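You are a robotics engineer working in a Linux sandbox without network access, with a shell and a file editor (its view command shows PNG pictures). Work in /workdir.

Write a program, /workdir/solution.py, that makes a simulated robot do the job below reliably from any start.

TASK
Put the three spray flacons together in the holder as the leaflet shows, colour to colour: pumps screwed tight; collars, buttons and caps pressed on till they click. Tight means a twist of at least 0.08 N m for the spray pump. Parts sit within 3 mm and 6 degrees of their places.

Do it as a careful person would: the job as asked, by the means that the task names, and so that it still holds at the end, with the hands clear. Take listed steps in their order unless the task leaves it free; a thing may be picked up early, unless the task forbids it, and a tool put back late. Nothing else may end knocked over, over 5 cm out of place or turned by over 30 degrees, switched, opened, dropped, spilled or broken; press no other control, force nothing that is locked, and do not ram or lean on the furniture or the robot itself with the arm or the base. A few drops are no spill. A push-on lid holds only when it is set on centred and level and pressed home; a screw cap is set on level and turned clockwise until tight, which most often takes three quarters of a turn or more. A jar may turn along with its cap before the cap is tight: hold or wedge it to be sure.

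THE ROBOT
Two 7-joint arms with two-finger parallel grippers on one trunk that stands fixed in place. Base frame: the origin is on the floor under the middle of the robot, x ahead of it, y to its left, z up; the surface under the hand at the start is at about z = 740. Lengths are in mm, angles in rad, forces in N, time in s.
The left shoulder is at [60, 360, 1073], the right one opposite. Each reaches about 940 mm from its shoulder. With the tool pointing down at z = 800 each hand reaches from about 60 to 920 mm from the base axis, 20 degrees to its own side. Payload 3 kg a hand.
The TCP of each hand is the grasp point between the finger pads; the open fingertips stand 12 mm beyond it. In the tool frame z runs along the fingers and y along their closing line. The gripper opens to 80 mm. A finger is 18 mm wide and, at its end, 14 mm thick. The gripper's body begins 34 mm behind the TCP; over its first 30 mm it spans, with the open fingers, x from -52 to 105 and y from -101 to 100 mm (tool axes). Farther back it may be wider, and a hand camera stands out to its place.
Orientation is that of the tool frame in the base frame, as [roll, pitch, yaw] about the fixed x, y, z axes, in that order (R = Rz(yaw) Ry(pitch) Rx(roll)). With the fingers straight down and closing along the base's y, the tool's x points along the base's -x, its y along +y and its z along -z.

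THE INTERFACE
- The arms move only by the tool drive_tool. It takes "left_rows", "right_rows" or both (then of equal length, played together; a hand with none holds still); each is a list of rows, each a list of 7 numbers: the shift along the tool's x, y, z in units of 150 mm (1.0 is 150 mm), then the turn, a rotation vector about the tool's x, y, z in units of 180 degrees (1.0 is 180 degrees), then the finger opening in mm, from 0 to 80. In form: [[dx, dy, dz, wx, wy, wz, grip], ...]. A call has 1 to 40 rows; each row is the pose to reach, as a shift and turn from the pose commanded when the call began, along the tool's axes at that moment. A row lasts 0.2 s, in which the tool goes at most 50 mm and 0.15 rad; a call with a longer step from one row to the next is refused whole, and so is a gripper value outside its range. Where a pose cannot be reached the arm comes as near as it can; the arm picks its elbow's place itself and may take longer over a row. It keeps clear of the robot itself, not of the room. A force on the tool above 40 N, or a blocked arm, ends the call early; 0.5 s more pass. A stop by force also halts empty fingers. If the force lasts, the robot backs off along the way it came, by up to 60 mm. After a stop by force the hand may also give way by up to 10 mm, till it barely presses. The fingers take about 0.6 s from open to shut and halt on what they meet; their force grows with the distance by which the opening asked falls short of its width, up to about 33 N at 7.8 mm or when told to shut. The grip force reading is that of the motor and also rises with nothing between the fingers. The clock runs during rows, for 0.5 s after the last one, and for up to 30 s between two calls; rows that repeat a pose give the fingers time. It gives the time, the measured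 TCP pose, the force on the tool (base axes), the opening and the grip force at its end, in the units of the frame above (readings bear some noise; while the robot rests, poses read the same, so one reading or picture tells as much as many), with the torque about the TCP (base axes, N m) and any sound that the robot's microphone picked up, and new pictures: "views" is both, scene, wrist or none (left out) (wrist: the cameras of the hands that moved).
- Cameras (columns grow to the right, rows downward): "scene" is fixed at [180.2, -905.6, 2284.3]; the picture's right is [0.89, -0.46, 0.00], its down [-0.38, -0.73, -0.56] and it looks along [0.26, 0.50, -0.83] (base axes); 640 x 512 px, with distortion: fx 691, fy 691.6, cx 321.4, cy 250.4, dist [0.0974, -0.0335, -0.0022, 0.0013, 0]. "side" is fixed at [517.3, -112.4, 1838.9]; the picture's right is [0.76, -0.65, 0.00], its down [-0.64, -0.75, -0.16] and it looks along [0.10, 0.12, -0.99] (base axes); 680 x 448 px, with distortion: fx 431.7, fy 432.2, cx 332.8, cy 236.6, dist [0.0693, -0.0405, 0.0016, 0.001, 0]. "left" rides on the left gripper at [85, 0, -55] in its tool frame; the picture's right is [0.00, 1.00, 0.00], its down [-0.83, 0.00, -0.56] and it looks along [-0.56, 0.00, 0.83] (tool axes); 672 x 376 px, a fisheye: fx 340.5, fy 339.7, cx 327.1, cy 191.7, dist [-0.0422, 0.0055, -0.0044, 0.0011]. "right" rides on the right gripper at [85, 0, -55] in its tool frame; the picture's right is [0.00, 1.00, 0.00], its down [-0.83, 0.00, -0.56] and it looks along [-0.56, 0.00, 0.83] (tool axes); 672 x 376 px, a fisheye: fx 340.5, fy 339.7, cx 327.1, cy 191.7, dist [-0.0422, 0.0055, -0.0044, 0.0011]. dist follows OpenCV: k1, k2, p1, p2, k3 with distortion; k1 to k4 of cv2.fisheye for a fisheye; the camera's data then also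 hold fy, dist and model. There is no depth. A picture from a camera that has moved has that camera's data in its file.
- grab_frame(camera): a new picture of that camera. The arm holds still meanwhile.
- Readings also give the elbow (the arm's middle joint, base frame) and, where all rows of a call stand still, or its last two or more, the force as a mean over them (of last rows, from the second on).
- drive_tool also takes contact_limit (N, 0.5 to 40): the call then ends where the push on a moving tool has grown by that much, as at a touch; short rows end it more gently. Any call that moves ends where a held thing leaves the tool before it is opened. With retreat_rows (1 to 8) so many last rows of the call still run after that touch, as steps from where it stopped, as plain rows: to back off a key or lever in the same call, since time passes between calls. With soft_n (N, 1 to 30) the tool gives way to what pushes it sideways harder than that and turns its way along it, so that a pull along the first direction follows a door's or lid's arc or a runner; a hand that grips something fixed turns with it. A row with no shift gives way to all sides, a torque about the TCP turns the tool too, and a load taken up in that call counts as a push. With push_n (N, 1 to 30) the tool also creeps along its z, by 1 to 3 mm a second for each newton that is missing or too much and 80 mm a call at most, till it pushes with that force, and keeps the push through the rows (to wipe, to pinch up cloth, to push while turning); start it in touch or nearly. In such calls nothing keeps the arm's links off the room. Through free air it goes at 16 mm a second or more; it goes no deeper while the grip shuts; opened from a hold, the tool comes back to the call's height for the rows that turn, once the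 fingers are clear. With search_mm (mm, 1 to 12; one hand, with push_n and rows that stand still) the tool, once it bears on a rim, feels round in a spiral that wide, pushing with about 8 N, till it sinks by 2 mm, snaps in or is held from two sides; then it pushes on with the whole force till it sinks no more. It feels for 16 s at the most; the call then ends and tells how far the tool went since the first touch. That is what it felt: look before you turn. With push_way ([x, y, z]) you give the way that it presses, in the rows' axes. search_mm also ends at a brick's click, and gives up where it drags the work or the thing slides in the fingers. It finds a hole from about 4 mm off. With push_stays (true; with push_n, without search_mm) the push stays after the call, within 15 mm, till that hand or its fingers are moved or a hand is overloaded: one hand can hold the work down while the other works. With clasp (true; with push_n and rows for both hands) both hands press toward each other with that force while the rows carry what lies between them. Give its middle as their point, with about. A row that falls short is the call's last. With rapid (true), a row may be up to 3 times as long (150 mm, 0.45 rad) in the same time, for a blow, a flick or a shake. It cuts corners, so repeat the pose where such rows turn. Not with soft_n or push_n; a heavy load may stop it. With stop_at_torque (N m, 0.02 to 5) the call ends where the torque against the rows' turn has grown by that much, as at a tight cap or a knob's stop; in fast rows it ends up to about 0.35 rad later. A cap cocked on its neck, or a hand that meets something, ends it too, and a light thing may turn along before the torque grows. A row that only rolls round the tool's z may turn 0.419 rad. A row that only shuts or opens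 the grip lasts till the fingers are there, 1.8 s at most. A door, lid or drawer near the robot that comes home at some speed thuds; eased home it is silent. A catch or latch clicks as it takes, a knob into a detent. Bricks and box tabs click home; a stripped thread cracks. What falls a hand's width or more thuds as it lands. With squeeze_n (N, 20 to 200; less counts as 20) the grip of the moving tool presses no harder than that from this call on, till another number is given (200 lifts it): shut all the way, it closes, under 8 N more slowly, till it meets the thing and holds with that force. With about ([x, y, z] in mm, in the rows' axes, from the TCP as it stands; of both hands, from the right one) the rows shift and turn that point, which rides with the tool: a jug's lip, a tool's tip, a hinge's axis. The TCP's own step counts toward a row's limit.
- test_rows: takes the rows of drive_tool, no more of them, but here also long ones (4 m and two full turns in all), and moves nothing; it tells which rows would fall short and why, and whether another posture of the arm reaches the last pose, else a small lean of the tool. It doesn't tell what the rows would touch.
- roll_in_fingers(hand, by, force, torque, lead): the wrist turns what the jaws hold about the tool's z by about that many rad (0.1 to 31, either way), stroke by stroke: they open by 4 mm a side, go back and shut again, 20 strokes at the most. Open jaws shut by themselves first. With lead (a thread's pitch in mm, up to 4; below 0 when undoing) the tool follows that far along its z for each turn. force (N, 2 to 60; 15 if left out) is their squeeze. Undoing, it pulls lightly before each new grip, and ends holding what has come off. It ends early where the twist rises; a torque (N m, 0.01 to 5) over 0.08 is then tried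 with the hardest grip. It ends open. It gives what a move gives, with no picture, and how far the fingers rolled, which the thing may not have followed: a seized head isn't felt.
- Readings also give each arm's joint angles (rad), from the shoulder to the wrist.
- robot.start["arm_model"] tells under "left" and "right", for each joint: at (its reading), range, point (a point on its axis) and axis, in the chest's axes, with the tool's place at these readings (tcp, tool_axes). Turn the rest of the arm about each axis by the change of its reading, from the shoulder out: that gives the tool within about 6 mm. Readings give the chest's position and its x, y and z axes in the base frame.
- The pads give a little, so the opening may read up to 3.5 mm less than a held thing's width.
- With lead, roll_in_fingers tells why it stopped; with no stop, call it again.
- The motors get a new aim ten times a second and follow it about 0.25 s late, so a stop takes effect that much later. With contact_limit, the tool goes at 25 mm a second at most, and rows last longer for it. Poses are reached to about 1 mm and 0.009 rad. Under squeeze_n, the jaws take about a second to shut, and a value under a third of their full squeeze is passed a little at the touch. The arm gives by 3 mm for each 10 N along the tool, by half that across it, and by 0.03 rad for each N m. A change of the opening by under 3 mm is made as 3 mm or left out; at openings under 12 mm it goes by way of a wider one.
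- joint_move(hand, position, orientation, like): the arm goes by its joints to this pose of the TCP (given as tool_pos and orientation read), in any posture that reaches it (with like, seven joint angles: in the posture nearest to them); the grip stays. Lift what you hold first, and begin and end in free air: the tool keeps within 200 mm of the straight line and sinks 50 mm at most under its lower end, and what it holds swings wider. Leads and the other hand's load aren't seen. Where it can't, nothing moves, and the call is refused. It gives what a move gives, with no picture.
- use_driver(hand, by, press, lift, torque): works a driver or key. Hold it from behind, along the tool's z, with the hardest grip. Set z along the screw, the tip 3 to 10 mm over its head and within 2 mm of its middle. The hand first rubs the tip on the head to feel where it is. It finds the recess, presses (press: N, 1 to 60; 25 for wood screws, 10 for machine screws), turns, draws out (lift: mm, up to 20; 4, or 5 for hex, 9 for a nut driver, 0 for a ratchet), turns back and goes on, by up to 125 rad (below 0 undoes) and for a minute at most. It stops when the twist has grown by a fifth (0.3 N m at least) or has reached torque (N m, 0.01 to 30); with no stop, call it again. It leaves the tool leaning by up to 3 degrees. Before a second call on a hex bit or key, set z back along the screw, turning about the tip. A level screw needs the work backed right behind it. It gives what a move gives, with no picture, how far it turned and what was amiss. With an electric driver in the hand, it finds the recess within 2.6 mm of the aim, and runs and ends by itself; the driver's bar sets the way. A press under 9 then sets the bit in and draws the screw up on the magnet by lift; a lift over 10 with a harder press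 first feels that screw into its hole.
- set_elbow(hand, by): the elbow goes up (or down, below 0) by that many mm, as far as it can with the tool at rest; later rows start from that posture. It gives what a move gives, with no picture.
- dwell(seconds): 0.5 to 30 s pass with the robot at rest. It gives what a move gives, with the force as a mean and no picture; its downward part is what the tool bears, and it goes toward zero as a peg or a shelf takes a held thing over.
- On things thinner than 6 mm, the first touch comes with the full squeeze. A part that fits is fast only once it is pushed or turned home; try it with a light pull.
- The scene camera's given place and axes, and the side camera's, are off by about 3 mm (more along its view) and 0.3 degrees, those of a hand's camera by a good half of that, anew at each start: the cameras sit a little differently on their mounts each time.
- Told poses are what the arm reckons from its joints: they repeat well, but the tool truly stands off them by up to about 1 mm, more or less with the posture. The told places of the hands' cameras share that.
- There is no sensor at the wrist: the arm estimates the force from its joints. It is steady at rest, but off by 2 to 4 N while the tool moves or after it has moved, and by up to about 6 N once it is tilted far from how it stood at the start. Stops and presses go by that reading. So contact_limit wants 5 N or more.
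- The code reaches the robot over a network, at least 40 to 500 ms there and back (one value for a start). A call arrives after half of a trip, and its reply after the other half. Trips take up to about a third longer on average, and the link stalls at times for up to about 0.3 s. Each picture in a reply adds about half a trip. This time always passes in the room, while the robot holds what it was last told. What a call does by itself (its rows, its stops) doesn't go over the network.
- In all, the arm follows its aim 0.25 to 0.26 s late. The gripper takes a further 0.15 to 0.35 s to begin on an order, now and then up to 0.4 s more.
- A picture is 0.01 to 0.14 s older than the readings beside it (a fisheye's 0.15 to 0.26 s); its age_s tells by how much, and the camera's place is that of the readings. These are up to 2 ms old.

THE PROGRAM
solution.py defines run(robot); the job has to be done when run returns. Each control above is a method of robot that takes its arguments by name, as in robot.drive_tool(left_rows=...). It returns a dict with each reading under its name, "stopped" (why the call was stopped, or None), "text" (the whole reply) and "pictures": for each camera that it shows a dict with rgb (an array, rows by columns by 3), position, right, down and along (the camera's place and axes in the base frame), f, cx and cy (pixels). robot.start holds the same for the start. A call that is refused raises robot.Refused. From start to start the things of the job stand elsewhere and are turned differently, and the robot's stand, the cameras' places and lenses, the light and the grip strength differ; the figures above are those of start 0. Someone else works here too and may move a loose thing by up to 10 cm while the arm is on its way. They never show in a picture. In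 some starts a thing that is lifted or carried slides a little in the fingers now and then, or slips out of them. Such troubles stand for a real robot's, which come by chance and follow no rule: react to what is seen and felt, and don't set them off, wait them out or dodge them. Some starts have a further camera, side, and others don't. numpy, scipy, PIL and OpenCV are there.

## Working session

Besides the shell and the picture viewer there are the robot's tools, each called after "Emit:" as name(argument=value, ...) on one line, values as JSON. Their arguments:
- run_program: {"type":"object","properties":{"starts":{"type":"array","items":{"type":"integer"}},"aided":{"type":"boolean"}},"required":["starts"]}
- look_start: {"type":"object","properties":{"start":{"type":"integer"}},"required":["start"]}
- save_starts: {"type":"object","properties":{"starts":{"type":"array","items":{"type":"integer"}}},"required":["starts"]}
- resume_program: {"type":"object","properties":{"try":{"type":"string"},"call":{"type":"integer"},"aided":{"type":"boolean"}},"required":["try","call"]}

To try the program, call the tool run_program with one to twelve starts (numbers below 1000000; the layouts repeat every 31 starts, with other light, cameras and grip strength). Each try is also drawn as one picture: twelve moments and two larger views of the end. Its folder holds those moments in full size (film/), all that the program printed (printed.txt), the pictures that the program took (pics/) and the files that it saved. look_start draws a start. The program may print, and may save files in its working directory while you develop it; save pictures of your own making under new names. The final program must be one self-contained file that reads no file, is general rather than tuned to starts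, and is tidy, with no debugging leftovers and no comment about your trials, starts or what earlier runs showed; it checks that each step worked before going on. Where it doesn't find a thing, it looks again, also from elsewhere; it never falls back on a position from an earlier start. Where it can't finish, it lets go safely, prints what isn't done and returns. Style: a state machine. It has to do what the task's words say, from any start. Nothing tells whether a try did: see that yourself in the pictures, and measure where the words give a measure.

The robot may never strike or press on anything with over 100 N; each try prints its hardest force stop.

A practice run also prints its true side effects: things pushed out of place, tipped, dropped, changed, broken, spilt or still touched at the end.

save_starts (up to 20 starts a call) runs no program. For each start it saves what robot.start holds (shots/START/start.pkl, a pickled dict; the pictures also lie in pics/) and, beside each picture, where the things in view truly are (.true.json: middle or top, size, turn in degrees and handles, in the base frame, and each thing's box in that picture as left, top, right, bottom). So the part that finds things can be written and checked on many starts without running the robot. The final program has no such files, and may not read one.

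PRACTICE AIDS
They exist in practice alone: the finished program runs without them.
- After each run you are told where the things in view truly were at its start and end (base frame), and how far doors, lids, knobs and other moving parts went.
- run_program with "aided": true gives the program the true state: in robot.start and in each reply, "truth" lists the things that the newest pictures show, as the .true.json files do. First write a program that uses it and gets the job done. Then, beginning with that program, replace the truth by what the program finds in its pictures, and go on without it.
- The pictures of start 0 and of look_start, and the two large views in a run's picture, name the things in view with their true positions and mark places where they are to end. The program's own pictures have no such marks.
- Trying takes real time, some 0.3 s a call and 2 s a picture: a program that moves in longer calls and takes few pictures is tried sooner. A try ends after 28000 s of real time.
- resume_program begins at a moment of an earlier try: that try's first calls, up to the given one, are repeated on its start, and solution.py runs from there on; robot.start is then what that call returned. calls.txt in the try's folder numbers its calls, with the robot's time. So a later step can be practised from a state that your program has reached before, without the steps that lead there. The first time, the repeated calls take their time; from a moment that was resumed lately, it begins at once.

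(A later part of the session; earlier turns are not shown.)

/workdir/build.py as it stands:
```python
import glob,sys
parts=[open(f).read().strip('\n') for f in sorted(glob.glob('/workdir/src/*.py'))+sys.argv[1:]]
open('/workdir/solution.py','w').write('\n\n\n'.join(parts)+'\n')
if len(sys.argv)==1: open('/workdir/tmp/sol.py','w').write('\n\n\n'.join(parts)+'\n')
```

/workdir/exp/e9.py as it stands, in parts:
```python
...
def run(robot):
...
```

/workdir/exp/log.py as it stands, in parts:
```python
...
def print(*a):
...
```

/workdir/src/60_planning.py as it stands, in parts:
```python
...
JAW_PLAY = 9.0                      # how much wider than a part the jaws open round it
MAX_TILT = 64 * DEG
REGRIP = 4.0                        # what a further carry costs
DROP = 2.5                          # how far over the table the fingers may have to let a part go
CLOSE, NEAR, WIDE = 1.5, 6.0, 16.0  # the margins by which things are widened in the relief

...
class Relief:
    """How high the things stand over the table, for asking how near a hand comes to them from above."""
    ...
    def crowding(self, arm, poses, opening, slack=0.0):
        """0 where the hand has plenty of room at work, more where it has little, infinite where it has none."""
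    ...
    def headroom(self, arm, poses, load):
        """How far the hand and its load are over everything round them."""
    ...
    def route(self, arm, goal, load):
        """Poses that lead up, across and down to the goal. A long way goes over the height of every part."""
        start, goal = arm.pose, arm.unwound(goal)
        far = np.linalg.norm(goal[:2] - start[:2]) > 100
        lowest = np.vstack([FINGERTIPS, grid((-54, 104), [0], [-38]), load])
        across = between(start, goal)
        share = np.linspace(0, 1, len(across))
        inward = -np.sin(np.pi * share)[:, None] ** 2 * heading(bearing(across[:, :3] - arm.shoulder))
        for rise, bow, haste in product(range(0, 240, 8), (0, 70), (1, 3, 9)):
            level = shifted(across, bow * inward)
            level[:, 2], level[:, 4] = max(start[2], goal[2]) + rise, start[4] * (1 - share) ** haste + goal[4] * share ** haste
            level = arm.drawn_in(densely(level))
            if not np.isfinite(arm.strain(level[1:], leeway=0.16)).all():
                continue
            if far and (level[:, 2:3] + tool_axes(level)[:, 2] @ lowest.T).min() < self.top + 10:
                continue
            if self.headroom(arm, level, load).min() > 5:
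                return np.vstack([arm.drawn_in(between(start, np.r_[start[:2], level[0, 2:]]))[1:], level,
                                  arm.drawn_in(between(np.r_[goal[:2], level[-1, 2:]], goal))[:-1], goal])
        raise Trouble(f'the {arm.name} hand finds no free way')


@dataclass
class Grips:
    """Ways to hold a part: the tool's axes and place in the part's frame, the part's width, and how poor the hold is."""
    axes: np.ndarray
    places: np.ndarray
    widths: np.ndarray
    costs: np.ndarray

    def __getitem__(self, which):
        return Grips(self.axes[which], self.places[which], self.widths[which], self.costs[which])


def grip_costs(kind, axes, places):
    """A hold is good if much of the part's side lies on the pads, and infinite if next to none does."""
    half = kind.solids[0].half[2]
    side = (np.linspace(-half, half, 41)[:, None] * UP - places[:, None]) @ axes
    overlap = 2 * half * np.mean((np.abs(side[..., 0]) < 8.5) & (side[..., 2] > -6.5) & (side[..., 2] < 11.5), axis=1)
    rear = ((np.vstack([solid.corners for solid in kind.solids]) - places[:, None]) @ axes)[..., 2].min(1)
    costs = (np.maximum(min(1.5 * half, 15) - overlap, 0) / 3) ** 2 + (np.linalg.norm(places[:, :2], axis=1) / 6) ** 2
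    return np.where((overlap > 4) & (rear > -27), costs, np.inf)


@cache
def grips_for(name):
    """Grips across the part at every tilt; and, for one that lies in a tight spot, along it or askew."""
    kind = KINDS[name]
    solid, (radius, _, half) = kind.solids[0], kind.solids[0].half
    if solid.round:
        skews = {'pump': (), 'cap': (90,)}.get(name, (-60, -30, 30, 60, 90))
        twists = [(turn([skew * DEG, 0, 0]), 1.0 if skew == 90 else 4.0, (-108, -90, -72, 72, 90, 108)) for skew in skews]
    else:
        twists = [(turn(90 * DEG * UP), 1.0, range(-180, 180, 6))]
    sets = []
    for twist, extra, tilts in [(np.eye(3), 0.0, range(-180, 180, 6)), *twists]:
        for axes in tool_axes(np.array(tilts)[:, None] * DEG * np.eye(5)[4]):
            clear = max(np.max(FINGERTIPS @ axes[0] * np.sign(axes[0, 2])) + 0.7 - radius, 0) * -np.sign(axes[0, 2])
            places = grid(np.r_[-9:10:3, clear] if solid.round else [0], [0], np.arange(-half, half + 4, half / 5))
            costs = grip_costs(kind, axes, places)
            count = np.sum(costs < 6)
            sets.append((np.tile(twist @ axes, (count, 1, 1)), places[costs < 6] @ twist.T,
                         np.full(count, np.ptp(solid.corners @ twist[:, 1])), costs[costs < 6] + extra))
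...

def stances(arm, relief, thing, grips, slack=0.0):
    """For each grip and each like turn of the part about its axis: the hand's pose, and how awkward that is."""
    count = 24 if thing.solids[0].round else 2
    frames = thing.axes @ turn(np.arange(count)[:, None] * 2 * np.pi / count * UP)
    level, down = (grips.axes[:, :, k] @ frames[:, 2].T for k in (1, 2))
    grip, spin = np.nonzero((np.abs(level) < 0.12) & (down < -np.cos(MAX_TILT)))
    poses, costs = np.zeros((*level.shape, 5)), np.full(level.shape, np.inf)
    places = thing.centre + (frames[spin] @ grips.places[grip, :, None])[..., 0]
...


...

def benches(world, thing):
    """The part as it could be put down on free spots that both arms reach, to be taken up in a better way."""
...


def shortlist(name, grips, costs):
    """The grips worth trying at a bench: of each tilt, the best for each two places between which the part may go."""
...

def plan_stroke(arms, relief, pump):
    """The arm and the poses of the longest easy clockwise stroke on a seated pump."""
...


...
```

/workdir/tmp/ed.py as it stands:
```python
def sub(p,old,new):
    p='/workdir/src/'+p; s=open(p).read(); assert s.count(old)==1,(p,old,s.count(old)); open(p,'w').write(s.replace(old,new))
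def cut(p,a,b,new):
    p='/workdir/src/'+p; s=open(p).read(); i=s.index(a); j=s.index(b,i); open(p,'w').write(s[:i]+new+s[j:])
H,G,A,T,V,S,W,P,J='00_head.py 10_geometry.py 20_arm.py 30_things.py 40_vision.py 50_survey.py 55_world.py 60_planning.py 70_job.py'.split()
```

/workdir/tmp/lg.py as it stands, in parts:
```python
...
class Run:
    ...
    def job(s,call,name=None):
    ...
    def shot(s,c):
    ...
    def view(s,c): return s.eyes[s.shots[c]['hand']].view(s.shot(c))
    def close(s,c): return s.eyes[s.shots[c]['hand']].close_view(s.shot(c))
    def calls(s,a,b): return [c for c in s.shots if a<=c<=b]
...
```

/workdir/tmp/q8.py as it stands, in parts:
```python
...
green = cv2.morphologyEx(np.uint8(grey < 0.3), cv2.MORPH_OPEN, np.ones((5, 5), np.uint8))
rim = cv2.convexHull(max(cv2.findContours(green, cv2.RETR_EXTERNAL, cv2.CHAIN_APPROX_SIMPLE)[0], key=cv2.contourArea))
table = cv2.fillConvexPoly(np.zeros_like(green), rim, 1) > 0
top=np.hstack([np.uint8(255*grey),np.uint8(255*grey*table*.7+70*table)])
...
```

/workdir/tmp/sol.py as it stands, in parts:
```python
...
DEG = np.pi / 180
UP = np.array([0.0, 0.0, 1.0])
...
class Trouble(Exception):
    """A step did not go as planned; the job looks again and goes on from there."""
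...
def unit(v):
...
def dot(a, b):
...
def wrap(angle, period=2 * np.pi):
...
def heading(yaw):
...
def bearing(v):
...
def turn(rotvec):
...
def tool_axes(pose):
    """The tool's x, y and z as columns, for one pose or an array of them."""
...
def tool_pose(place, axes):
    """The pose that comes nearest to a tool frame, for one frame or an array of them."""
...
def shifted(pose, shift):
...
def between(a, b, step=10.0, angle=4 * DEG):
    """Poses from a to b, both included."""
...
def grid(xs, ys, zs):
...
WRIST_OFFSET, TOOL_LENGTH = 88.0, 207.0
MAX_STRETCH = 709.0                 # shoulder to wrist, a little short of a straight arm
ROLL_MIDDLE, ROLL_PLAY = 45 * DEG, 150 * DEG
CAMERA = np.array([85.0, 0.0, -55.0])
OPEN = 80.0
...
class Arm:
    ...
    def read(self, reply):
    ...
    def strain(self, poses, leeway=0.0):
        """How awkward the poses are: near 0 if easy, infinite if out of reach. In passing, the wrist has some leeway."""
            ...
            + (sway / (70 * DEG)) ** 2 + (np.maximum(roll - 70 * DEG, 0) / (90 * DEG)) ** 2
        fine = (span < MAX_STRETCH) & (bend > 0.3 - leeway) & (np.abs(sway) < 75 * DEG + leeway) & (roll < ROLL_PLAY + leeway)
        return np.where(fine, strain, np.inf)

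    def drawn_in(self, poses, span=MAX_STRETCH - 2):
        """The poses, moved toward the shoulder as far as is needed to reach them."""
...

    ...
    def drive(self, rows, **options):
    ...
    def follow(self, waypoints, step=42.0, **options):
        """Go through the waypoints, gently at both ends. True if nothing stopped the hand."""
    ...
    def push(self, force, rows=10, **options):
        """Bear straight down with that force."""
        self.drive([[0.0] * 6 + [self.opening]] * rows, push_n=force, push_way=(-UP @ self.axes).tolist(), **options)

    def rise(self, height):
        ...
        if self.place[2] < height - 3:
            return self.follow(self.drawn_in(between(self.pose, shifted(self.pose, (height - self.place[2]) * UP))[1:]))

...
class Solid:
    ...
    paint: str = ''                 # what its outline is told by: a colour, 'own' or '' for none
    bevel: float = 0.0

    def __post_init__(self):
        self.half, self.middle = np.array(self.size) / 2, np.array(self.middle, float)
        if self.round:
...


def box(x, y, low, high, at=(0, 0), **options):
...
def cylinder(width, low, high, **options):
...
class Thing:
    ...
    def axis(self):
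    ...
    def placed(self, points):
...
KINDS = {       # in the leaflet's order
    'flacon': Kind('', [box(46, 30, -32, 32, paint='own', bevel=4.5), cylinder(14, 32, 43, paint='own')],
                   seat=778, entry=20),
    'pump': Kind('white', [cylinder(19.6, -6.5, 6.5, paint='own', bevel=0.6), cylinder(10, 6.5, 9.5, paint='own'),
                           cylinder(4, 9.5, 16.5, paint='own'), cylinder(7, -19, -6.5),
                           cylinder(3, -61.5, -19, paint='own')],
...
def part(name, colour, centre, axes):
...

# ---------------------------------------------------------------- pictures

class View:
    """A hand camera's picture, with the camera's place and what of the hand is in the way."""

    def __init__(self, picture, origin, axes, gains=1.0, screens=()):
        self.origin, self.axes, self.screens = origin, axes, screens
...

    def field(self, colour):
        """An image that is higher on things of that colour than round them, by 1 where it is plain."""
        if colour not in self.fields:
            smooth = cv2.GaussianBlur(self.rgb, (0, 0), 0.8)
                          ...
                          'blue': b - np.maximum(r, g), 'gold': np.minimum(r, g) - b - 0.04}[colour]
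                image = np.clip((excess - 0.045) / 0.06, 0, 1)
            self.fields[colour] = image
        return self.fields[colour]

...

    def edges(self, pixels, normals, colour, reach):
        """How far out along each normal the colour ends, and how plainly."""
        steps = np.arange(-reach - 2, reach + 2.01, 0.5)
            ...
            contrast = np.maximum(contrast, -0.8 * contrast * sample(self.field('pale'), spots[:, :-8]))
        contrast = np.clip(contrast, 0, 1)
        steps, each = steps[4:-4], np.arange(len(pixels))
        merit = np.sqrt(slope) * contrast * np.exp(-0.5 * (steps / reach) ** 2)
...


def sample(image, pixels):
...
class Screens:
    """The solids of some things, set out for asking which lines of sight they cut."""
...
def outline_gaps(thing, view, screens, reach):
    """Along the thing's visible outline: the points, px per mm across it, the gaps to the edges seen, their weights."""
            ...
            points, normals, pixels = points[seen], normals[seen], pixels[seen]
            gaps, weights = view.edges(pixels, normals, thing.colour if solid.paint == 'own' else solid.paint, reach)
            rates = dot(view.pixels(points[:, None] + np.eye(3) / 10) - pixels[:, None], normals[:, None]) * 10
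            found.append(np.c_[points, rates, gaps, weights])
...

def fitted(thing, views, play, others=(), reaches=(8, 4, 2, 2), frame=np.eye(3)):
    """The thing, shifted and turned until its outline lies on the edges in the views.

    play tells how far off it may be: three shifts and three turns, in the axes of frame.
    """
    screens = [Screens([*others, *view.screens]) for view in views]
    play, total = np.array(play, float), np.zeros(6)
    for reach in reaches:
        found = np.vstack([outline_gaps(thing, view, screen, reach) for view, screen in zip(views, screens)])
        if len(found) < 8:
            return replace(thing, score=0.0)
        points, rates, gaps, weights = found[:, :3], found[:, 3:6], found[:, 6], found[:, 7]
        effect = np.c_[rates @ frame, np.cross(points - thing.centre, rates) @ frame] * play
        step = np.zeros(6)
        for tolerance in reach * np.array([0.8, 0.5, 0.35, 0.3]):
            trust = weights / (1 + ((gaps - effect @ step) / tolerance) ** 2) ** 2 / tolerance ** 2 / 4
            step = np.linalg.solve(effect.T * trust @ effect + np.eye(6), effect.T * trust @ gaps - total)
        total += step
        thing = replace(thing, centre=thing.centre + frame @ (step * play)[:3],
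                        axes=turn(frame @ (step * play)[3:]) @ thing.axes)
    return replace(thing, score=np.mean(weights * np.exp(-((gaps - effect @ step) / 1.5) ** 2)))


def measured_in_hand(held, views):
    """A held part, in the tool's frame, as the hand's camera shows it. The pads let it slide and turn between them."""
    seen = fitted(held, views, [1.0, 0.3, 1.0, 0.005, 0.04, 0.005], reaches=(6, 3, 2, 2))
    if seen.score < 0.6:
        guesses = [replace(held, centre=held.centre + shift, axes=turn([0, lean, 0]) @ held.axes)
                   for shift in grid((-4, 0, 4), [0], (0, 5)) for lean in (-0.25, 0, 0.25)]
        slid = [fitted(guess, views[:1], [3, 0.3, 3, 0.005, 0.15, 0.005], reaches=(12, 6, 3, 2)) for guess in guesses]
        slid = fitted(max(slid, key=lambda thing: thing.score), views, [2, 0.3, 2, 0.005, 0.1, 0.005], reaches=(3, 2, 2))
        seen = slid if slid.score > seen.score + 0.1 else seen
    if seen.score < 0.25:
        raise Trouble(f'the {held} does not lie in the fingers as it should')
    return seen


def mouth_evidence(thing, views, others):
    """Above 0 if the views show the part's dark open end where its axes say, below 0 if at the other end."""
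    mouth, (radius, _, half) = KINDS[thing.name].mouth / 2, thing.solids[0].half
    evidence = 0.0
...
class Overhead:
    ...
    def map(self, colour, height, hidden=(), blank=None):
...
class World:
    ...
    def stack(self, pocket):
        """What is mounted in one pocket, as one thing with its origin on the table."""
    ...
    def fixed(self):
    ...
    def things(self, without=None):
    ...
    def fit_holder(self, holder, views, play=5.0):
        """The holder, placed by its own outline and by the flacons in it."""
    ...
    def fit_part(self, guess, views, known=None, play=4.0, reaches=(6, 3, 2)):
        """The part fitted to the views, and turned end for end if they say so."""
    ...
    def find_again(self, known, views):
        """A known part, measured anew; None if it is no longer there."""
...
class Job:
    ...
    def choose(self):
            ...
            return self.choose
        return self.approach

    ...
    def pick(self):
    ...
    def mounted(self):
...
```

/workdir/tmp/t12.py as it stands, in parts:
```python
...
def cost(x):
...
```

View /workdir/tmp/o.png

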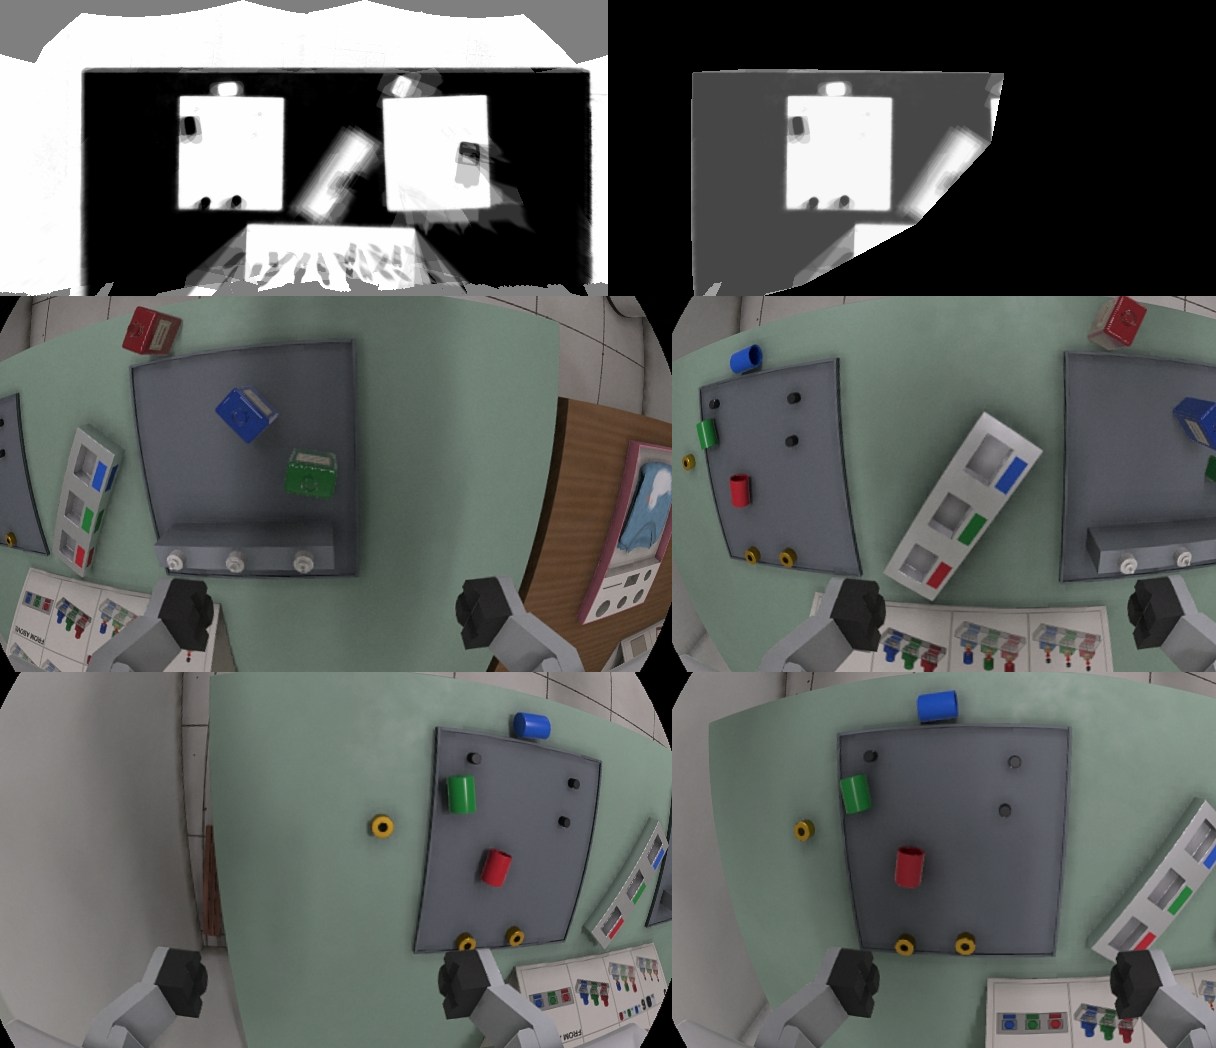

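```bash
cd /workdir/tmp && cat > ev.py <<'E'
# close-up measurements against truth: python ev.py [-v] run...
import sys
from lg import *
from collections import defaultdict
V='-v' in sys.argv; runs=[a for a in sys.argv[1:] if a!='-v']
def fresh(j):
    w=j.world
    for t in [*w.loose,j.thing,j.held]:
        if t is not None: t.solids=KINDS[t.name].solids
    return j
def err(t,truth):
    c=[x for x in truth if x['name'].split()[-1]==t.name]
    m=t.placed(np.array([0,0,{'flacon':5.5,'pump':-22.5}.get(t.name,0)]))
    return min((m-x['centre'] for x in c),key=np.linalg.norm)
S=defaultdict(list)
for name in runs:
    r=Run(name)
    for (c,st,_),(c2,st2,_) in zip(r.states,r.states[1:]):
        cs=r.calls(c+1,c2)
        if st not in('approach','aim','check') or len(cs)<2: continue
        j=fresh(r.job(c,st)); views=[r.view(k) for k in cs]; truth=r.shots[cs[-1]]['truth']; w=j.world
        if st!='aim':
            t=w.find_again(j.thing,views)
            if t is None: print(name,c,'lost',j.thing); continue
            S[st,t.name,abs(t.axis[2])>.7].append(np.r_[err(t,truth),t.score])
        else:
            holder=w.fit_holder(w.holder,views,3.0); w.holder=holder; e0=np.zeros(3); sc=holder.score
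            if w.mounted[j.pocket]:
                base=fitted(w.stack(j.pocket),views,[1,1,0.5,0,0,0.02],[holder],(4,2,2)); sc=base.score
                e0=err(part('flacon','',base.centre+37.5*UP,base.axes),truth)
            else: e0=holder.centre+13*UP-[x for x in truth if 'holder' in x['name']][0]['centre']
            h=measured_in_hand(j.held,[r.close(k) for k in cs]); es=[]
            for k in cs:
                s=r.shot(k); es.append(err(replace(h,centre=s.place+s.axes@h.centre,axes=s.axes@h.axes),r.shots[k]['truth']))
            p=tool_pose(s.place,s.axes); d=(np.mean(es,0)-e0)@turn(p[3]*UP)
            if np.linalg.norm(e0)<8: S['aim',h.name,True].append(np.r_[d,h.score,sc])
            if V or np.abs(d[:2]).max()>1.2: print(name,c,h,'tilt %.0f'%np.degrees(p[4]),'ahead/side/up',d,'shift',h.centre-j.held.centre,'sc %.2f base %.2f'%(h.score,sc))
for k,v in sorted(S.items()):
    v=np.array(v); print(k,len(v),'mean',v.mean(0),'sd',v[:,:3].std(0),'min sc',v[:,3:].min(0))
E
cd .. && python build.py && cd tmp && time python ev.py 020_start3 020_start12 020_start14 020_start21 020_start28
```

```text
Traceback (most recent call last):
  File "/workdir/tmp/ev.py", line 32, in <module>
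    h=measured_in_hand(j.held,[r.close(k) for k in cs]); es=[]
  File "/workdir/tmp/sol.py", line 575, in measured_in_hand
    raise Trouble(f'the {held} does not lie in the fingers as it should')
sol.Trouble: the white pump does not lie in the fingers as it should

real	0m9.308s
user	0m9.119s
sys	0m0.201s
```

```bash
cd /workdir/tmp && python - <<'E'
s=open('ev.py').read()
s=s.replace("""            h=measured_in_hand(j.held,[r.close(k) for k in cs]); es=[]
""","""            try: h=measured_in_hand(j.held,[r.close(k) for k in cs]); es=[]
            except Trouble as e: print(name,c,e,[r.shot(k).width for k in cs]); continue
""")
open('ev.py','w').write(s)
E
time python ev.py 020_start3 020_start12 020_start14 020_start21 020_start28; grep -n "" ../runs/020_start3/log.txt | awk -F'[][ ]' '($2>=205 && $2<=240)' | cut -c1-170
```

```text
020_start3 211 the white pump does not lie in the fingers as it should [0.0, 0.0]
020_start3 248 white pump tilt 12 ahead/side/up [ 1.32  0.34 -1.39] shift [-0.33 -0.07  0.23] sc 0.35 base 0.81
020_start3 342 gold collar tilt -30 ahead/side/up [1.35 0.68 0.76] shift [-0.36  0.05 -1.39] sc 0.66 base 0.77
020_start3 364 black button tilt -6 ahead/side/up [-0.65  1.33  1.2 ] shift [0.26 0.01 0.25] sc 0.99 base 0.69
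020_start3 387 black button tilt -12 ahead/side/up [ 1.39  1.11 -0.06] shift [ 0.6   0.02 -0.52] sc 0.97 base 0.62
020_start3 427 black button tilt 48 ahead/side/up [3.76 0.15 1.3 ] shift [-3.49 -0.02  2.15] sc 0.99 base 0.70
020_start3 437 black button tilt 43 ahead/side/up [3.27 0.35 1.38] shift [ 0.01  0.04 -0.05] sc 0.98 base 0.72
020_start3 447 black button tilt 43 ahead/side/up [4.39 0.18 1.19] shift [-0.02  0.03  0.02] sc 0.98 base 0.70
020_start3 589 blue cap tilt -60 ahead/side/up [ 1.8   0.64 -2.25] shift [-1.62  0.08  1.08] sc 0.75 base 0.65
020_start3 635 blue cap tilt -60 ahead/side/up [ 1.64  0.86 -1.87] shift [-1.    0.04  0.31] sc 0.73 base 0.68
020_start12 451 red cap tilt -60 ahead/side/up [ 1.73  0.11 -2.86] shift [-1.65  0.09  0.52] sc 0.73 base 0.75
020_start14 30 red flacon tilt -24 ahead/side/up [-0.14  1.41  1.49] shift [-0.32  0.02  0.41] sc 0.47 base 0.85
020_start14 490 black button tilt 18 ahead/side/up [-2.41  0.96 21.05] shift [-0.02 -0.01 -0.74] sc 0.92 base 0.07
020_start14 531 black button tilt 18 ahead/side/up [-2.91  0.79 20.89] shift [-0.03 -0.   -0.51] sc 0.90 base 0.08
020_start14 571 black button tilt 18 ahead/side/up [-2.44  1.11 20.91] shift [-0.08 -0.06 -0.57] sc 0.90 base 0.08
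020_start21 29 blue flacon tilt -18 ahead/side/up [-1.38 -0.37  1.35] shift [-0.35 -0.08 -0.39] sc 0.54 base 0.86
020_start21 70 lost green flacon
020_start21 559 gold collar tilt 0 ahead/side/up [ 1.26 -0.11 -0.09] shift [ 0.51 -0.01 -0.56] sc 0.98 base 0.68
020_start21 606 red cap tilt 54 ahead/side/up [1.91 0.55 0.27] shift [-0.5   0.15  1.05] sc 0.77 base 0.70
020_start28 273 gold collar tilt 18 ahead/side/up [-0.95  1.38 -0.51] shift [-0.11 -0.04 -0.85] sc 0.67 base 0.58
('aim', 'button', True) 12 mean [0.88 0.47 0.7  0.97 0.67] sd [1.81 0.41 0.56] min sc [0.91 0.56]
('aim', 'cap', True) 8 mean [ 1.28  0.33 -0.84  0.75  0.68] sd [0.6  0.34 1.21] min sc [0.7 0.5]
('aim', 'collar', True) 12 mean [0.05 0.31 0.44 0.87 0.66] sd [0.71 0.52 0.46] min sc [0.66 0.53]
('aim', 'flacon', True) 15 mean [0.1  0.07 0.61 0.61 0.84] sd [0.78 0.56 0.73] min sc [0.47 0.67]
('aim', 'pump', True) 14 mean [ 0.18  0.22 -1.08  0.52  0.72] sd [0.63 0.37 0.6 ] min sc [0.35 0.6 ]
('approach', 'button', np.False_) 3 mean [ 0.26  0.65 -0.25  0.86] sd [0.21 0.24 0.68] min sc [0.71]
('approach', 'button', np.True_) 15 mean [ 0.46 -0.03 -0.66  0.91] sd [0.56 0.42 0.59] min sc [0.62]
('approach', 'cap', np.False_) 10 mean [ 0.43  0.27 -0.39  0.74] sd [0.32 0.61 0.82] min sc [0.61]
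('approach', 'collar', np.True_) 17 mean [ 0.47  0.01 -0.38  0.78] sd [0.48 0.58 0.53] min sc [0.58]
('approach', 'flacon', np.True_) 15 mean [-0.19 -0.07  1.57  0.58] sd [0.51 0.7  1.03] min sc [0.39]
('approach', 'pump', np.True_) 15 mean [ 0.16 -0.3  -0.4   0.73] sd [0.43 0.4  0.46] min sc [0.54]
('check', 'collar', np.True_) 2 mean [-0.23 -0.15 -0.02  0.81] sd [0.36 0.08 0.03] min sc [0.8]
('check', 'flacon', np.True_) 48 mean [0.39 0.32 1.87 0.6 ] sd [0.54 0.52 0.74] min sc [0.5]
165:[205 491]   seen white pump [861.8 378.6 811.4] ax[0. 0. 1.] sc0.65 ce0.12 moved [ 0.1  0.8 -0.7]  ERR[ 0.8  0.6 -1.1] tilt0
166:[205 491]   plan left (861.8 378.6 820.5 | -1 12) -> (765.2 87.0 827.3 | -27 12) w20 cost 0.2  0.9s
167:[205 491] PICK blue white pump j3 0.2
168:[208 501]     l 10 contac=7.0 -> [861.5 378.6 820.1] F [0.5 0.6 0.8] Mz 0.06 w 27.9  
169:[209 502]     l 1 squeez=28.0 -> [861.5 378.6 820.2] F [0.7 0.5 0.7] Mz 0.07 w 18.9  
170:[211 506]     l 6  -> [861.5 378.7 886.6] F [ 0.1 -0.5 -2.7] Mz -0.22 w 12.0 STOP  the held thing left the tool; the commanded pose is now the measured  
171:[211 506] AIM blue white pump j3 0.3
172:[215 512] TROUBLE aim 215: the white pump is not between the fingers.
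173:[215 512] RECOVER blue white pump j3 0.4
174:[216 515] SURVEY blue white pump j3 0.4
175:[236 547]   update 5s missing [] holder [773.7  11.4 739.5] 93 0.52
176:[236 547]   plan left (862.5 377.3 821.3 | -1 12) -> (764.7 86.1 826.6 | -12 12) w20 cost 0.2  0.9s
177:[236 547] APPROACH blue white pump j3 0.3
real	1m20.681s
user	1m19.510s
sys	0m0.638s
```

```bash
cd /workdir/tmp && cat > e1.py <<'E'
from ed import *
cut(V,'def fitted(','def mouth_evidence(','''def fitted(thing, views, play, others=(), reaches=(8, 4, 2, 2), frame=np.eye(3)):
    """The thing, shifted and turned until its outline lies on the edges in the views.

    play tells how far off it may be: three shifts and three turns, in the axes of frame.
    A seventh unknown takes up the glare that makes a whole outline look wider or narrower.
    """
    screens = [Screens([*others, *view.screens]) for view in views]
    play, total = np.r_[play, GLARE], np.zeros(7)
    for reach in reaches:
        found = np.vstack([outline_gaps(thing, view, screen, reach) for view, screen in zip(views, screens)])
        if len(found) < 8:
            return replace(thing, score=0.0)
        points, rates, gaps, weights = found[:, :3], found[:, 3:6], found[:, 6] - total[6] * GLARE, found[:, 7]
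        effect = np.c_[rates @ frame, np.cross(points - thing.centre, rates) @ frame, np.ones(len(gaps))] * play
        step = np.zeros(7)
        for tolerance in reach * np.array([0.8, 0.5, 0.35, 0.3]):
            trust = weights / (1 + ((gaps - effect @ step) / tolerance) ** 2) ** 2 / tolerance ** 2 / 4
            step = np.linalg.solve(effect.T * trust @ effect + np.eye(7), effect.T * trust @ gaps - total)
        total += step
        thing = replace(thing, centre=thing.centre + frame @ (step * play)[:3],
                        axes=turn(frame @ (step * play)[3:6]) @ thing.axes)
    return replace(thing, score=np.mean(weights * np.exp(-((gaps - effect @ step) / 1.5) ** 2)))


def measured_in_hand(held, views):
    """A part held upright, in the tool's frame, as the hand's camera shows it. It may have slid down or turned."""
    seen = fitted(held, views, [0.6, 0.3, 0.6, 0.005, 0.04, 0.005], reaches=(6, 3, 2, 2))
    if seen.score < 0.6 or np.linalg.norm(seen.centre - held.centre) > 1.8:
        frame = turn([0, np.arctan2(held.axis[0], held.axis[2]), 0])
        guesses = [replace(held, centre=held.centre + frame @ shift, axes=turn([0, lean, 0]) @ held.axes)
                   for shift in grid((-4, 0, 4), [0], (0, -5, -10)) for lean in (-0.25, 0, 0.25)]
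        slid = [fitted(guess, views[:1], [3, 0.3, 3, 0.005, 0.15, 0.005], (), (12, 6, 3, 2)) for guess in guesses]
        slid = max(slid, key=lambda thing: thing.score)
        sight, shift = unit(slid.centre - views[0].origin), slid.centre - held.centre
        weights = (frame / [1.0, 1.0, 4.0]) @ (frame / [1.0, 1.0, 4.0]).T
        slid.centre = slid.centre - sight * (sight @ weights @ shift) / (sight @ weights @ sight)
        slid = fitted(slid, views, [1, 0.3, 2, 0.005, 0.1, 0.005], (), (3, 2, 2), frame)
        seen = slid if slid.score > seen.score - 0.05 else seen
    if seen.score < 0.25:
        raise Trouble(f'the {held} does not lie in the fingers as it should')
    return seen


''')
sub(V,'''# ---------------------------------------------------------------- pictures

''','''# ---------------------------------------------------------------- pictures

GLARE = 0.4                         # px


''')
E
python e1.py; cd ..; python build.py; cd tmp; time python ev.py 020_start3 020_start12 020_start14 020_start21 020_start28
```

```text
020_start3 211 the white pump does not lie in the fingers as it should [0.0, 0.0]
020_start3 342 gold collar tilt -30 ahead/side/up [ 1.51  0.71 -0.13] shift [-0.63  0.04 -1.16] sc 0.67 base 0.81
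020_start3 364 black button tilt -6 ahead/side/up [-0.49  1.26  1.26] shift [0.22 0.   0.28] sc 0.99 base 0.73
020_start3 387 black button tilt -12 ahead/side/up [ 1.81  1.17 -0.53] shift [ 0.09  0.01 -0.15] sc 0.99 base 0.64
020_start3 437 black button tilt 43 ahead/side/up [3.45 0.4  1.29] shift [-0.01  0.03 -0.03] sc 0.98 base 0.73
020_start3 447 black button tilt 43 ahead/side/up [4.48 0.22 1.13] shift [-0.01  0.03  0.  ] sc 0.98 base 0.70
020_start3 589 blue cap tilt -60 ahead/side/up [ 1.82  0.67 -1.33] shift [-0.6   0.1   0.36] sc 0.72 base 0.67
020_start3 635 blue cap tilt -60 ahead/side/up [ 1.51  0.9  -1.49] shift [-0.44  0.04  0.05] sc 0.72 base 0.70
020_start12 451 red cap tilt -60 ahead/side/up [ 1.52  0.08 -1.98] shift [-0.72  0.08  0.08] sc 0.74 base 0.79
020_start14 30 red flacon tilt -24 ahead/side/up [-0.04  1.4   1.26] shift [-0.28  0.01  0.46] sc 0.46 base 0.87
020_start14 490 black button tilt 18 ahead/side/up [-2.07  0.93 20.88] shift [-0.27 -0.04 -0.51] sc 0.90 base 0.08
020_start14 531 black button tilt 18 ahead/side/up [-2.73  0.79 20.81] shift [-0.2   0.01 -0.37] sc 0.91 base 0.08
020_start14 571 black button tilt 18 ahead/side/up [-2.31  1.11 20.79] shift [-0.24 -0.06 -0.43] sc 0.90 base 0.08
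020_start21 29 blue flacon tilt -18 ahead/side/up [-1.39 -0.41  1.7 ] shift [-0.19 -0.13 -0.73] sc 0.57 base 0.86
020_start21 70 lost green flacon
020_start21 463 white pump tilt 6 ahead/side/up [-1.51 -0.01 -0.64] shift [-0.29 -0.03  0.25] sc 0.63 base 0.76
020_start21 559 gold collar tilt 0 ahead/side/up [ 1.7  -0.08 -0.48] shift [ 0.09 -0.01 -0.26] sc 0.98 base 0.68
020_start21 606 red cap tilt 54 ahead/side/up [1.3  0.47 0.2 ] shift [-0.13  0.1   0.74] sc 0.80 base 0.70
020_start28 161 white pump tilt -0 ahead/side/up [ 1.37  0.07 -1.41] shift [-0.56 -0.05  0.6 ] sc 0.42 base 0.62
020_start28 273 gold collar tilt 18 ahead/side/up [-0.67  1.39 -0.7 ] shift [-0.32 -0.03 -0.65] sc 0.67 base 0.58
('aim', 'button', True) 12 mean [0.84 0.49 0.42 0.98 0.69] sd [1.56 0.4  0.67] min sc [0.94 0.62]
('aim', 'cap', True) 8 mean [ 1.02  0.32 -0.57  0.76  0.7 ] sd [0.56 0.34 0.83] min sc [0.71 0.51]
('aim', 'collar', True) 12 mean [ 0.38  0.32 -0.09  0.87  0.67] sd [0.73 0.51 0.43] min sc [0.67 0.55]
('aim', 'flacon', True) 15 mean [-0.08  0.1   0.59  0.61  0.85] sd [0.59 0.54 0.8 ] min sc [0.46 0.67]
('aim', 'pump', True) 14 mean [-0.16  0.24 -1.07  0.52  0.73] sd [0.77 0.36 0.58] min sc [0.36 0.6 ]
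('approach', 'button', np.False_) 3 mean [ 0.24  0.63 -0.2   0.87] sd [0.18 0.26 0.62] min sc [0.72]
('approach', 'button', np.True_) 15 mean [ 0.47  0.01 -0.74  0.91] sd [0.57 0.42 0.57] min sc [0.62]
('approach', 'cap', np.False_) 10 mean [ 0.41  0.19 -0.35  0.75] sd [0.33 0.57 0.69] min sc [0.62]
('approach', 'collar', np.True_) 17 mean [ 0.5   0.04 -0.48  0.78] sd [0.45 0.56 0.56] min sc [0.58]
('approach', 'flacon', np.True_) 15 mean [-0.13 -0.07  1.49  0.59] sd [0.49 0.72 0.97] min sc [0.39]
('approach', 'pump', np.True_) 15 mean [ 0.14 -0.29 -0.38  0.74] sd [0.44 0.4  0.46] min sc [0.55]
('check', 'collar', np.True_) 2 mean [-0.16 -0.14 -0.17  0.81] sd [0.39 0.09 0.07] min sc [0.78]
('check', 'flacon', np.True_) 48 mean [0.4  0.34 1.92 0.6 ] sd [0.54 0.51 0.73] min sc [0.5]
real	1m27.752s
user	1m26.909s
sys	0m0.437s
```

```bash
cd /workdir/tmp && cat > e1.py <<'E'
from ed import *
cut(V,'def measured_in_hand(','def mouth_evidence(','''def measured_in_hand(held, views):
    """A part held upright, in the tool's frame, as the hand's camera shows it. It may have slid down or swung."""
    seen = fitted(held, views, [0.8, 0.3, 0.8, 0.005, 0.04, 0.005], reaches=(6, 3, 2, 2))
    if seen.score < 0.6 or np.linalg.norm(seen.centre - held.centre) > 1.8:
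        plumb = turn([0, np.arctan2(held.axis[0], held.axis[2]), 0])
        guesses = [replace(held, centre=swing @ held.centre - slide * plumb[:, 2], axes=swing @ held.axes)
                   for slide in (0, 5, 10) for swing in turn(grid([0], (-0.5, -0.25, 0, 0.25, 0.5), [0]))]
        slid = max((fitted(guess, views[:1], [1.5, 0.3, 4, 0.005, 0.15, 0.005], (), (12, 6, 3, 2), plumb) for guess in guesses),
                   key=lambda thing: thing.score - 0.3 * np.linalg.norm(thing.axis - held.axis))
        slid = fitted(slid, views, [0.8, 0.3, 0.8, 0.005, 0.04, 0.005], reaches=(3, 2, 2))
        seen = slid if slid.score > seen.score + 0.05 or np.linalg.norm(slid.centre - held.centre) > 2.5 else seen
    if seen.score < 0.25:
        raise Trouble(f'the {held} does not lie in the fingers as it should')
    return seen


''')
sub(V,'GLARE = 0.4 ','GLARE = 0.3 ')
# faint walls of clear things
sub(V,'''    def edges(self, pixels, normals, colour, reach):
        """How far out along each normal the colour ends, and how plainly."""''','''    def edges(self, pixels, normals, colour, reach, clear):
        """How far out along each normal the colour ends, and how plainly. On a clear thing it may be faint."""''')
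sub(V,'''        contrast = np.clip(contrast, 0, 1)
''','''        if clear:
            level = sample(self.field(colour, faint=True), spots)
            contrast = np.maximum(contrast, level[:, :-8] - level[:, 8:])
        contrast = np.clip(contrast, 0, 1)
''')
sub(V,'''    def field(self, colour):''','''    def field(self, colour, faint=False):''')
sub(V,'''        if colour not in self.fields:''','''        if (colour, faint) not in self.fields:''')
sub(V,'''                image = np.clip((excess - 0.045) / 0.06, 0, 1)
            self.fields[colour] = image
        return self.fields[colour]''','''                image = np.clip(excess / 0.03, -1, 2.5) if faint else np.clip((excess - 0.045) / 0.06, 0, 1)
            self.fields[colour, faint] = image
        return self.fields[colour, faint]''')
sub(V,'''            gaps, weights = view.edges(pixels, normals, thing.colour if solid.paint == 'own' else solid.paint, reach)
''','''            colour = thing.colour if solid.paint == 'own' else solid.paint
            gaps, weights = view.edges(pixels, normals, colour, reach, solid.clear)
''')
sub(T,'''    bevel: float = 0.0

''','''    bevel: float = 0.0
    clear: bool = False

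''')
sub(T,"""[box(46, 30, -32, 32, paint='own', bevel=4.5), cylinder(14, 32, 43, paint='own')],""","""[box(46, 30, -32, 32, paint='own', bevel=3, clear=True), cylinder(14, 32, 43, paint='own', clear=True)],""")
E
python e1.py; cd ..; python build.py; cd tmp; cat > ev2.py <<'E'
import sys
from lg import *
import sol
data=[]
for name in ['020_start3','020_start12','020_start14','020_start21','020_start28']:
    r=Run(name); n=0
    for (c,st,_),(c2,st2,_) in zip(r.states,r.states[1:]):
        cs=r.calls(c+1,c2)
        if st in('approach','check') and len(cs)==2 and c<170:
            j=r.job(c,st)
            if j.thing.name=='flacon' and (st=='approach' or n<3):
                n+=st=='check'; data.append((st,j,[r.view(k) for k in cs],r.shots[cs[-1]]['truth']))
for bevel,clear in ((4.5,False),(4.5,True),(3,True),(2,True),(1,True)):
    KINDS['flacon'].solids[:]=[box(46,30,-32,32,paint='own',bevel=bevel,clear=clear),cylinder(14,32,43,paint='own',clear=clear)]
    out={'approach':[],'check':[]}
    for st,j,views,truth in data:
        j.thing.solids=KINDS['flacon'].solids
        t=j.world.fit_part(j.thing,views,j.thing,reaches=(10,6,3,2,2)); m=t.centre+5.5*UP
        e=min((m-x['centre'] for x in truth if x['name'].split()[-1]=='flacon'),key=np.linalg.norm); out[st].append(np.r_[e,t.score])
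    for k,v in out.items(): v=np.array(v); print(bevel,clear,k,len(v),'mean',v.mean(0),'sd',v[:,:3].std(0),'scores',np.sort(v[:,3])[:4])
E
python ev2.py
```

```text
4.5 False approach 16 mean [-0.15 -0.07  1.53  0.57] sd [0.47 0.66 0.94] scores [0.34 0.39 0.44 0.49]
4.5 False check 15 mean [0.21 0.13 1.52 0.63] sd [0.48 0.54 0.71] scores [0.53 0.53 0.58 0.6 ]
4.5 True approach 16 mean [-0.1  -0.11  1.38  0.74] sd [0.46 0.63 0.94] scores [0.52 0.66 0.66 0.67]
4.5 True check 15 mean [0.31 0.14 1.76 0.71] sd [0.52 0.51 0.93] scores [0.65 0.65 0.66 0.69]
3 True approach 16 mean [ 0.26 -0.33  0.13  0.76] sd [0.5  0.57 0.82] scores [0.52 0.66 0.68 0.69]
3 True check 15 mean [0.5  0.05 0.33 0.69] sd [0.45 0.55 0.89] scores [0.61 0.65 0.65 0.66]
2 True approach 16 mean [ 0.5  -0.48 -0.68  0.72] sd [0.67 0.76 0.9 ] scores [0.48 0.63 0.64 0.65]
2 True check 15 mean [ 0.51  0.03 -0.58  0.65] sd [0.66 0.63 0.83] scores [0.6  0.6  0.63 0.63]
1 True approach 16 mean [ 0.77 -0.58 -1.76  0.67] sd [0.9  1.16 0.96] scores [0.4  0.58 0.61 0.61]
1 True check 15 mean [ 0.55 -0.1  -1.52  0.63] sd [0.81 0.77 0.92] scores [0.57 0.61 0.61 0.61]
```

```bash
cd /workdir/tmp && cat > e1.py <<'E'
from ed import *
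# arm
sub(A,'''MAX_STRETCH = 709.0                 # shoulder to wrist, a little short of a straight arm
ROLL_MIDDLE, ROLL_PLAY = 45 * DEG, 150 * DEG
''','''MAX_STRETCH, EASY_STRETCH = 718.0, 706.0    # shoulder to wrist
ROLL_MIDDLE, ROLL_PLAY = 45 * DEG, 156 * DEG
GIVE_UP, GIVE_OUT = 0.75, 0.11      # mm by which an outstretched arm yields to each newton from below
''')
sub(A,'''(bend > 0.3 - leeway) & (np.abs(sway) < 75 * DEG + leeway) & (roll < ROLL_PLAY + leeway)''','''(bend > 0.22 - leeway) & (np.abs(sway) < 75 * DEG + leeway) & (roll < ROLL_PLAY + leeway)''')
sub(A,'span=MAX_STRETCH - 2):','span=EASY_STRETCH):')
sub(A,'''        """Bear straight down with that force."""
        self.drive([[0.0] * 6 + [self.opening]] * rows, push_n=force, push_way=(-UP @ self.axes).tolist(), **options)
''','''        """Bear straight down with that force. That leaves the commanded place well below the measured one."""
        self.drive([[0.0] * 6 + [self.opening]] * rows, push_n=force, push_way=(-UP @ self.axes).tolist(), **options)
        self.lag = -max(self.force[2], 0) * (GIVE_UP * UP + GIVE_OUT * heading(bearing(self.place - self.shoulder)))
''')
sub(A,'''            return self.follow(self.drawn_in(between(self.pose, shifted(self.pose, (height - self.place[2]) * UP))[1:]))''',
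'''            self.follow(self.drawn_in(between(self.pose, shifted(self.pose, (height - self.place[2]) * UP))[1:], MAX_STRETCH))''')
# survey
sub(S,'''    rim = cv2.convexHull(max(cv2.findContours(green, cv2.RETR_EXTERNAL, cv2.CHAIN_APPROX_SIMPLE)[0], key=cv2.contourArea))
''','''    patches = cv2.findContours(green, cv2.RETR_EXTERNAL, cv2.CHAIN_APPROX_SIMPLE)[0]
    if not patches:
        raise Trouble('the table is not to be seen')
    largest = max(map(cv2.contourArea, patches))
    rim = cv2.convexHull(np.vstack([patch for patch in patches if cv2.contourArea(patch) >= largest / 3]))
''')
# planning
sub(P,'''CLOSE, NEAR, WIDE''' + ''' = 1.5''','''LOW_TILTS = -42 * DEG, 26 * DEG     # the tilts between which the hand clears the table with a small part on it
CLOSE, NEAR, WIDE = 1.5''')
sub(P,'''                return np.vstack([arm.drawn_in(between(start, np.r_[start[:2], level[0, 2:]]))[1:], level,
                                  arm.drawn_in(between(np.r_[goal[:2], level[-1, 2:]], goal))[:-1], goal])''',
'''                return np.vstack([level, goal])''')
sub(P,'''            if self.headroom(arm, level, load).min() > 5:''','''            if self.headroom(arm, level, load).min() > 5:''')
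cut(P,'def stances(','def benches(','''def stances(arm, relief, thing, grips, slack=0.0, lean=0.0):
    """For each grip and each like turn of the part about its axis: the hand's pose, and how awkward that is.

    With slack the hand may go nearer to its limits. With lean the part may be that far off its attitude, and fall into it.
    """
    count = 24 if thing.solids[0].round else 2
    frames = thing.axes @ turn(np.arange(count)[:, None] * 2 * np.pi / count * UP)
    level, down = (grips.axes[:, :, k] @ frames[:, 2].T for k in (1, 2))
    grip, spin = np.nonzero((np.abs(level) < 0.12) & (down < -np.cos(MAX_TILT + slack / 10)))
    axes, arms = frames[spin] @ grips.axes[grip], grips.places[grip, None] @ grips.axes[grip]
    found = tool_pose(np.zeros((len(axes), 3)), axes)
    excess = np.clip(found[:, 4:] - np.clip(found[:, 4:], *LOW_TILTS), -lean, lean)
    found[:, 4:] -= excess
    found[:, :3] = thing.centre + dot(tool_axes(found), arms) + np.abs(excess) * thing.solids[0].half.max() * UP
    poses, costs = np.zeros((*level.shape, 5)), np.full(level.shape, np.inf)
    poses[grip, spin] = found
    costs[grip, spin] = arm.strain(found, slack / 10) + (found[:, 4] / (50 * DEG)) ** 2 + np.abs(excess[:, 0]) / (8 * DEG)
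    for width in np.unique(grips.widths):
        some = np.isfinite(costs) & (grips.widths == width)[:, None]
        costs[some] += relief.crowding(arm, poses[some], width + JAW_PLAY, 1.5 * slack)
    return poses, costs


def best_stances(arms, relief, thing, grips, bias=None, **options):
    """For each arm and grip, the least awkward pose and its cost."""
    poses, costs = map(np.array, zip(*(stances(arm, relief, thing, grips, **options) for arm in arms)))
    costs = costs + bias(poses) if bias else costs
    best = costs.argmin(-1)[..., None]
    return np.take_along_axis(poses, best[..., None], 2)[:, :, 0], np.take_along_axis(costs, best, 2)[..., 0]


''')
cut(P,'@dataclass\nclass Move','def plan_stroke(','''@dataclass
class Move:
    """One carry: which arm takes the part how, and where it puts it."""
    arm: Arm
    thing: Thing
    pick: np.ndarray
    width: float
    goal: Thing
    place: np.ndarray
    seat: Thing                     # where the part is to end; None if it is only in the way
    cost: float


def plan_move(arms, world, thing, seat, like=None):
    """The first carry on the easiest way of a part to its seat, close to a former plan if one is given; or None."""
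    def bias(poses):
        change = (wrap(poses[..., 3] - like.pick[3]) / (60 * DEG)) ** 2 + ((poses[..., 4] - like.pick[4]) / (30 * DEG)) ** 2
        return np.where([[[arm is like.arm]] for arm in arms], np.minimum(change, 1.5), 1.5)

    relief, grips, settled = Relief(world.things(thing)), grips_for(thing.name), world.settled(thing)
    picks, pick_costs = best_stances(arms, relief, settled, grips, like and bias)
    if not np.isfinite(pick_costs.min()):
        return None
    goals = [seat] if seat else []
    ends = [best_stances(arms, relief, goal, grips) for goal in goals]
    totals = np.array([costs for _, costs in ends]).reshape(-1, *pick_costs.shape) + grips.costs
    if (pick_costs + totals).min(initial=np.inf) > REGRIP + 1.5:
        few = shortlist(thing.name, grips, [*pick_costs, *totals.reshape(-1, len(grips.costs))])
        grips, picks, pick_costs = grips[few], picks[:, few], pick_costs[:, few]
        spots = [spot for spot in benches(world, thing) if seat or np.linalg.norm(spot.centre - thing.centre) > 100]
        lean = 18 * DEG if KINDS[thing.name].mouth else 0.0
        ends = [(poses[:, few], costs[:, few]) for poses, costs in ends]
        ends += [best_stances(arms, relief, replace(spot, centre=spot.centre + DROP * UP), grips, lean=lean) for spot in spots]
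        totals = arrivals = np.reshape([costs for _, costs in ends], (-1, *pick_costs.shape)) + grips.costs
        if seat and spots:
            departures = np.array([best_stances(arms, relief, spot, grips)[1] for spot in spots])
            onward = np.full(len(spots), np.inf)
            for _ in range(4):
                totals = arrivals + np.r_[0, onward][:, None, None]
                onward = (departures + totals.min(0)).min((1, 2)) + REGRIP
        goals += spots
    totals = totals + pick_costs
    if not np.isfinite(totals.min(initial=np.inf)):
        return None
    end, arm, grip = np.unravel_index(totals.argmin(), totals.shape)
    sag = np.clip(thing.centre - settled.centre, -1.5, 1.5)     # an arm stands a little off its told height
    return Move(arms[arm], replace(thing, centre=settled.centre + sag), shifted(picks[arm, grip], sag),
                grips.widths[grip], goals[end], ends[end][0][arm, grip], seat, totals.min())


def blockers(arms, world, thing):
    """The loose parts that are in the way of the grip by which a part would otherwise be taken."""
    grips = grips_for(thing.name)
    poses, costs = best_stances(arms, Relief(world.fixed()), world.settled(thing), grips)
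    arm, grip = np.unravel_index((costs + grips.costs).argmin(), costs.shape)
    return [other for other in world.loose if other is not thing and np.isfinite(costs.min()) and not np.isfinite(
        Relief([other]).crowding(arms[arm], poses[arm, grip][None], grips.widths[grip] + JAW_PLAY)[0])]


''')
E
python e1.py; grep -n "level, goal" -B16 ../src/60_planning.py | head -30
```

```text
77-        """Poses that lead up, across and down to the goal. A long way goes over the height of every part."""
78-        start, goal = arm.pose, arm.unwound(goal)
79-        far = np.linalg.norm(goal[:2] - start[:2]) > 100
80-        lowest = np.vstack([FINGERTIPS, grid((-54, 104), [0], [-38]), load])
81-        across = between(start, goal)
82-        share = np.linspace(0, 1, len(across))
83-        inward = -np.sin(np.pi * share)[:, None] ** 2 * heading(bearing(across[:, :3] - arm.shoulder))
84-        for rise, bow, haste in product(range(0, 240, 8), (0, 70), (1, 3, 9)):
85-            level = shifted(across, bow * inward)
86-            level[:, 2], level[:, 4] = max(start[2], goal[2]) + rise, start[4] * (1 - share) ** haste + goal[4] * share ** haste
87-            level = arm.drawn_in(densely(level))
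88-            if not np.isfinite(arm.strain(level[1:], leeway=0.16)).all():
89-                continue
90-            if far and (level[:, 2:3] + tool_axes(level)[:, 2] @ lowest.T).min() < self.top + 10:
91-                continue
92-            if self.headroom(arm, level, load).min() > 5:
93:                return np.vstack([level, goal])
```

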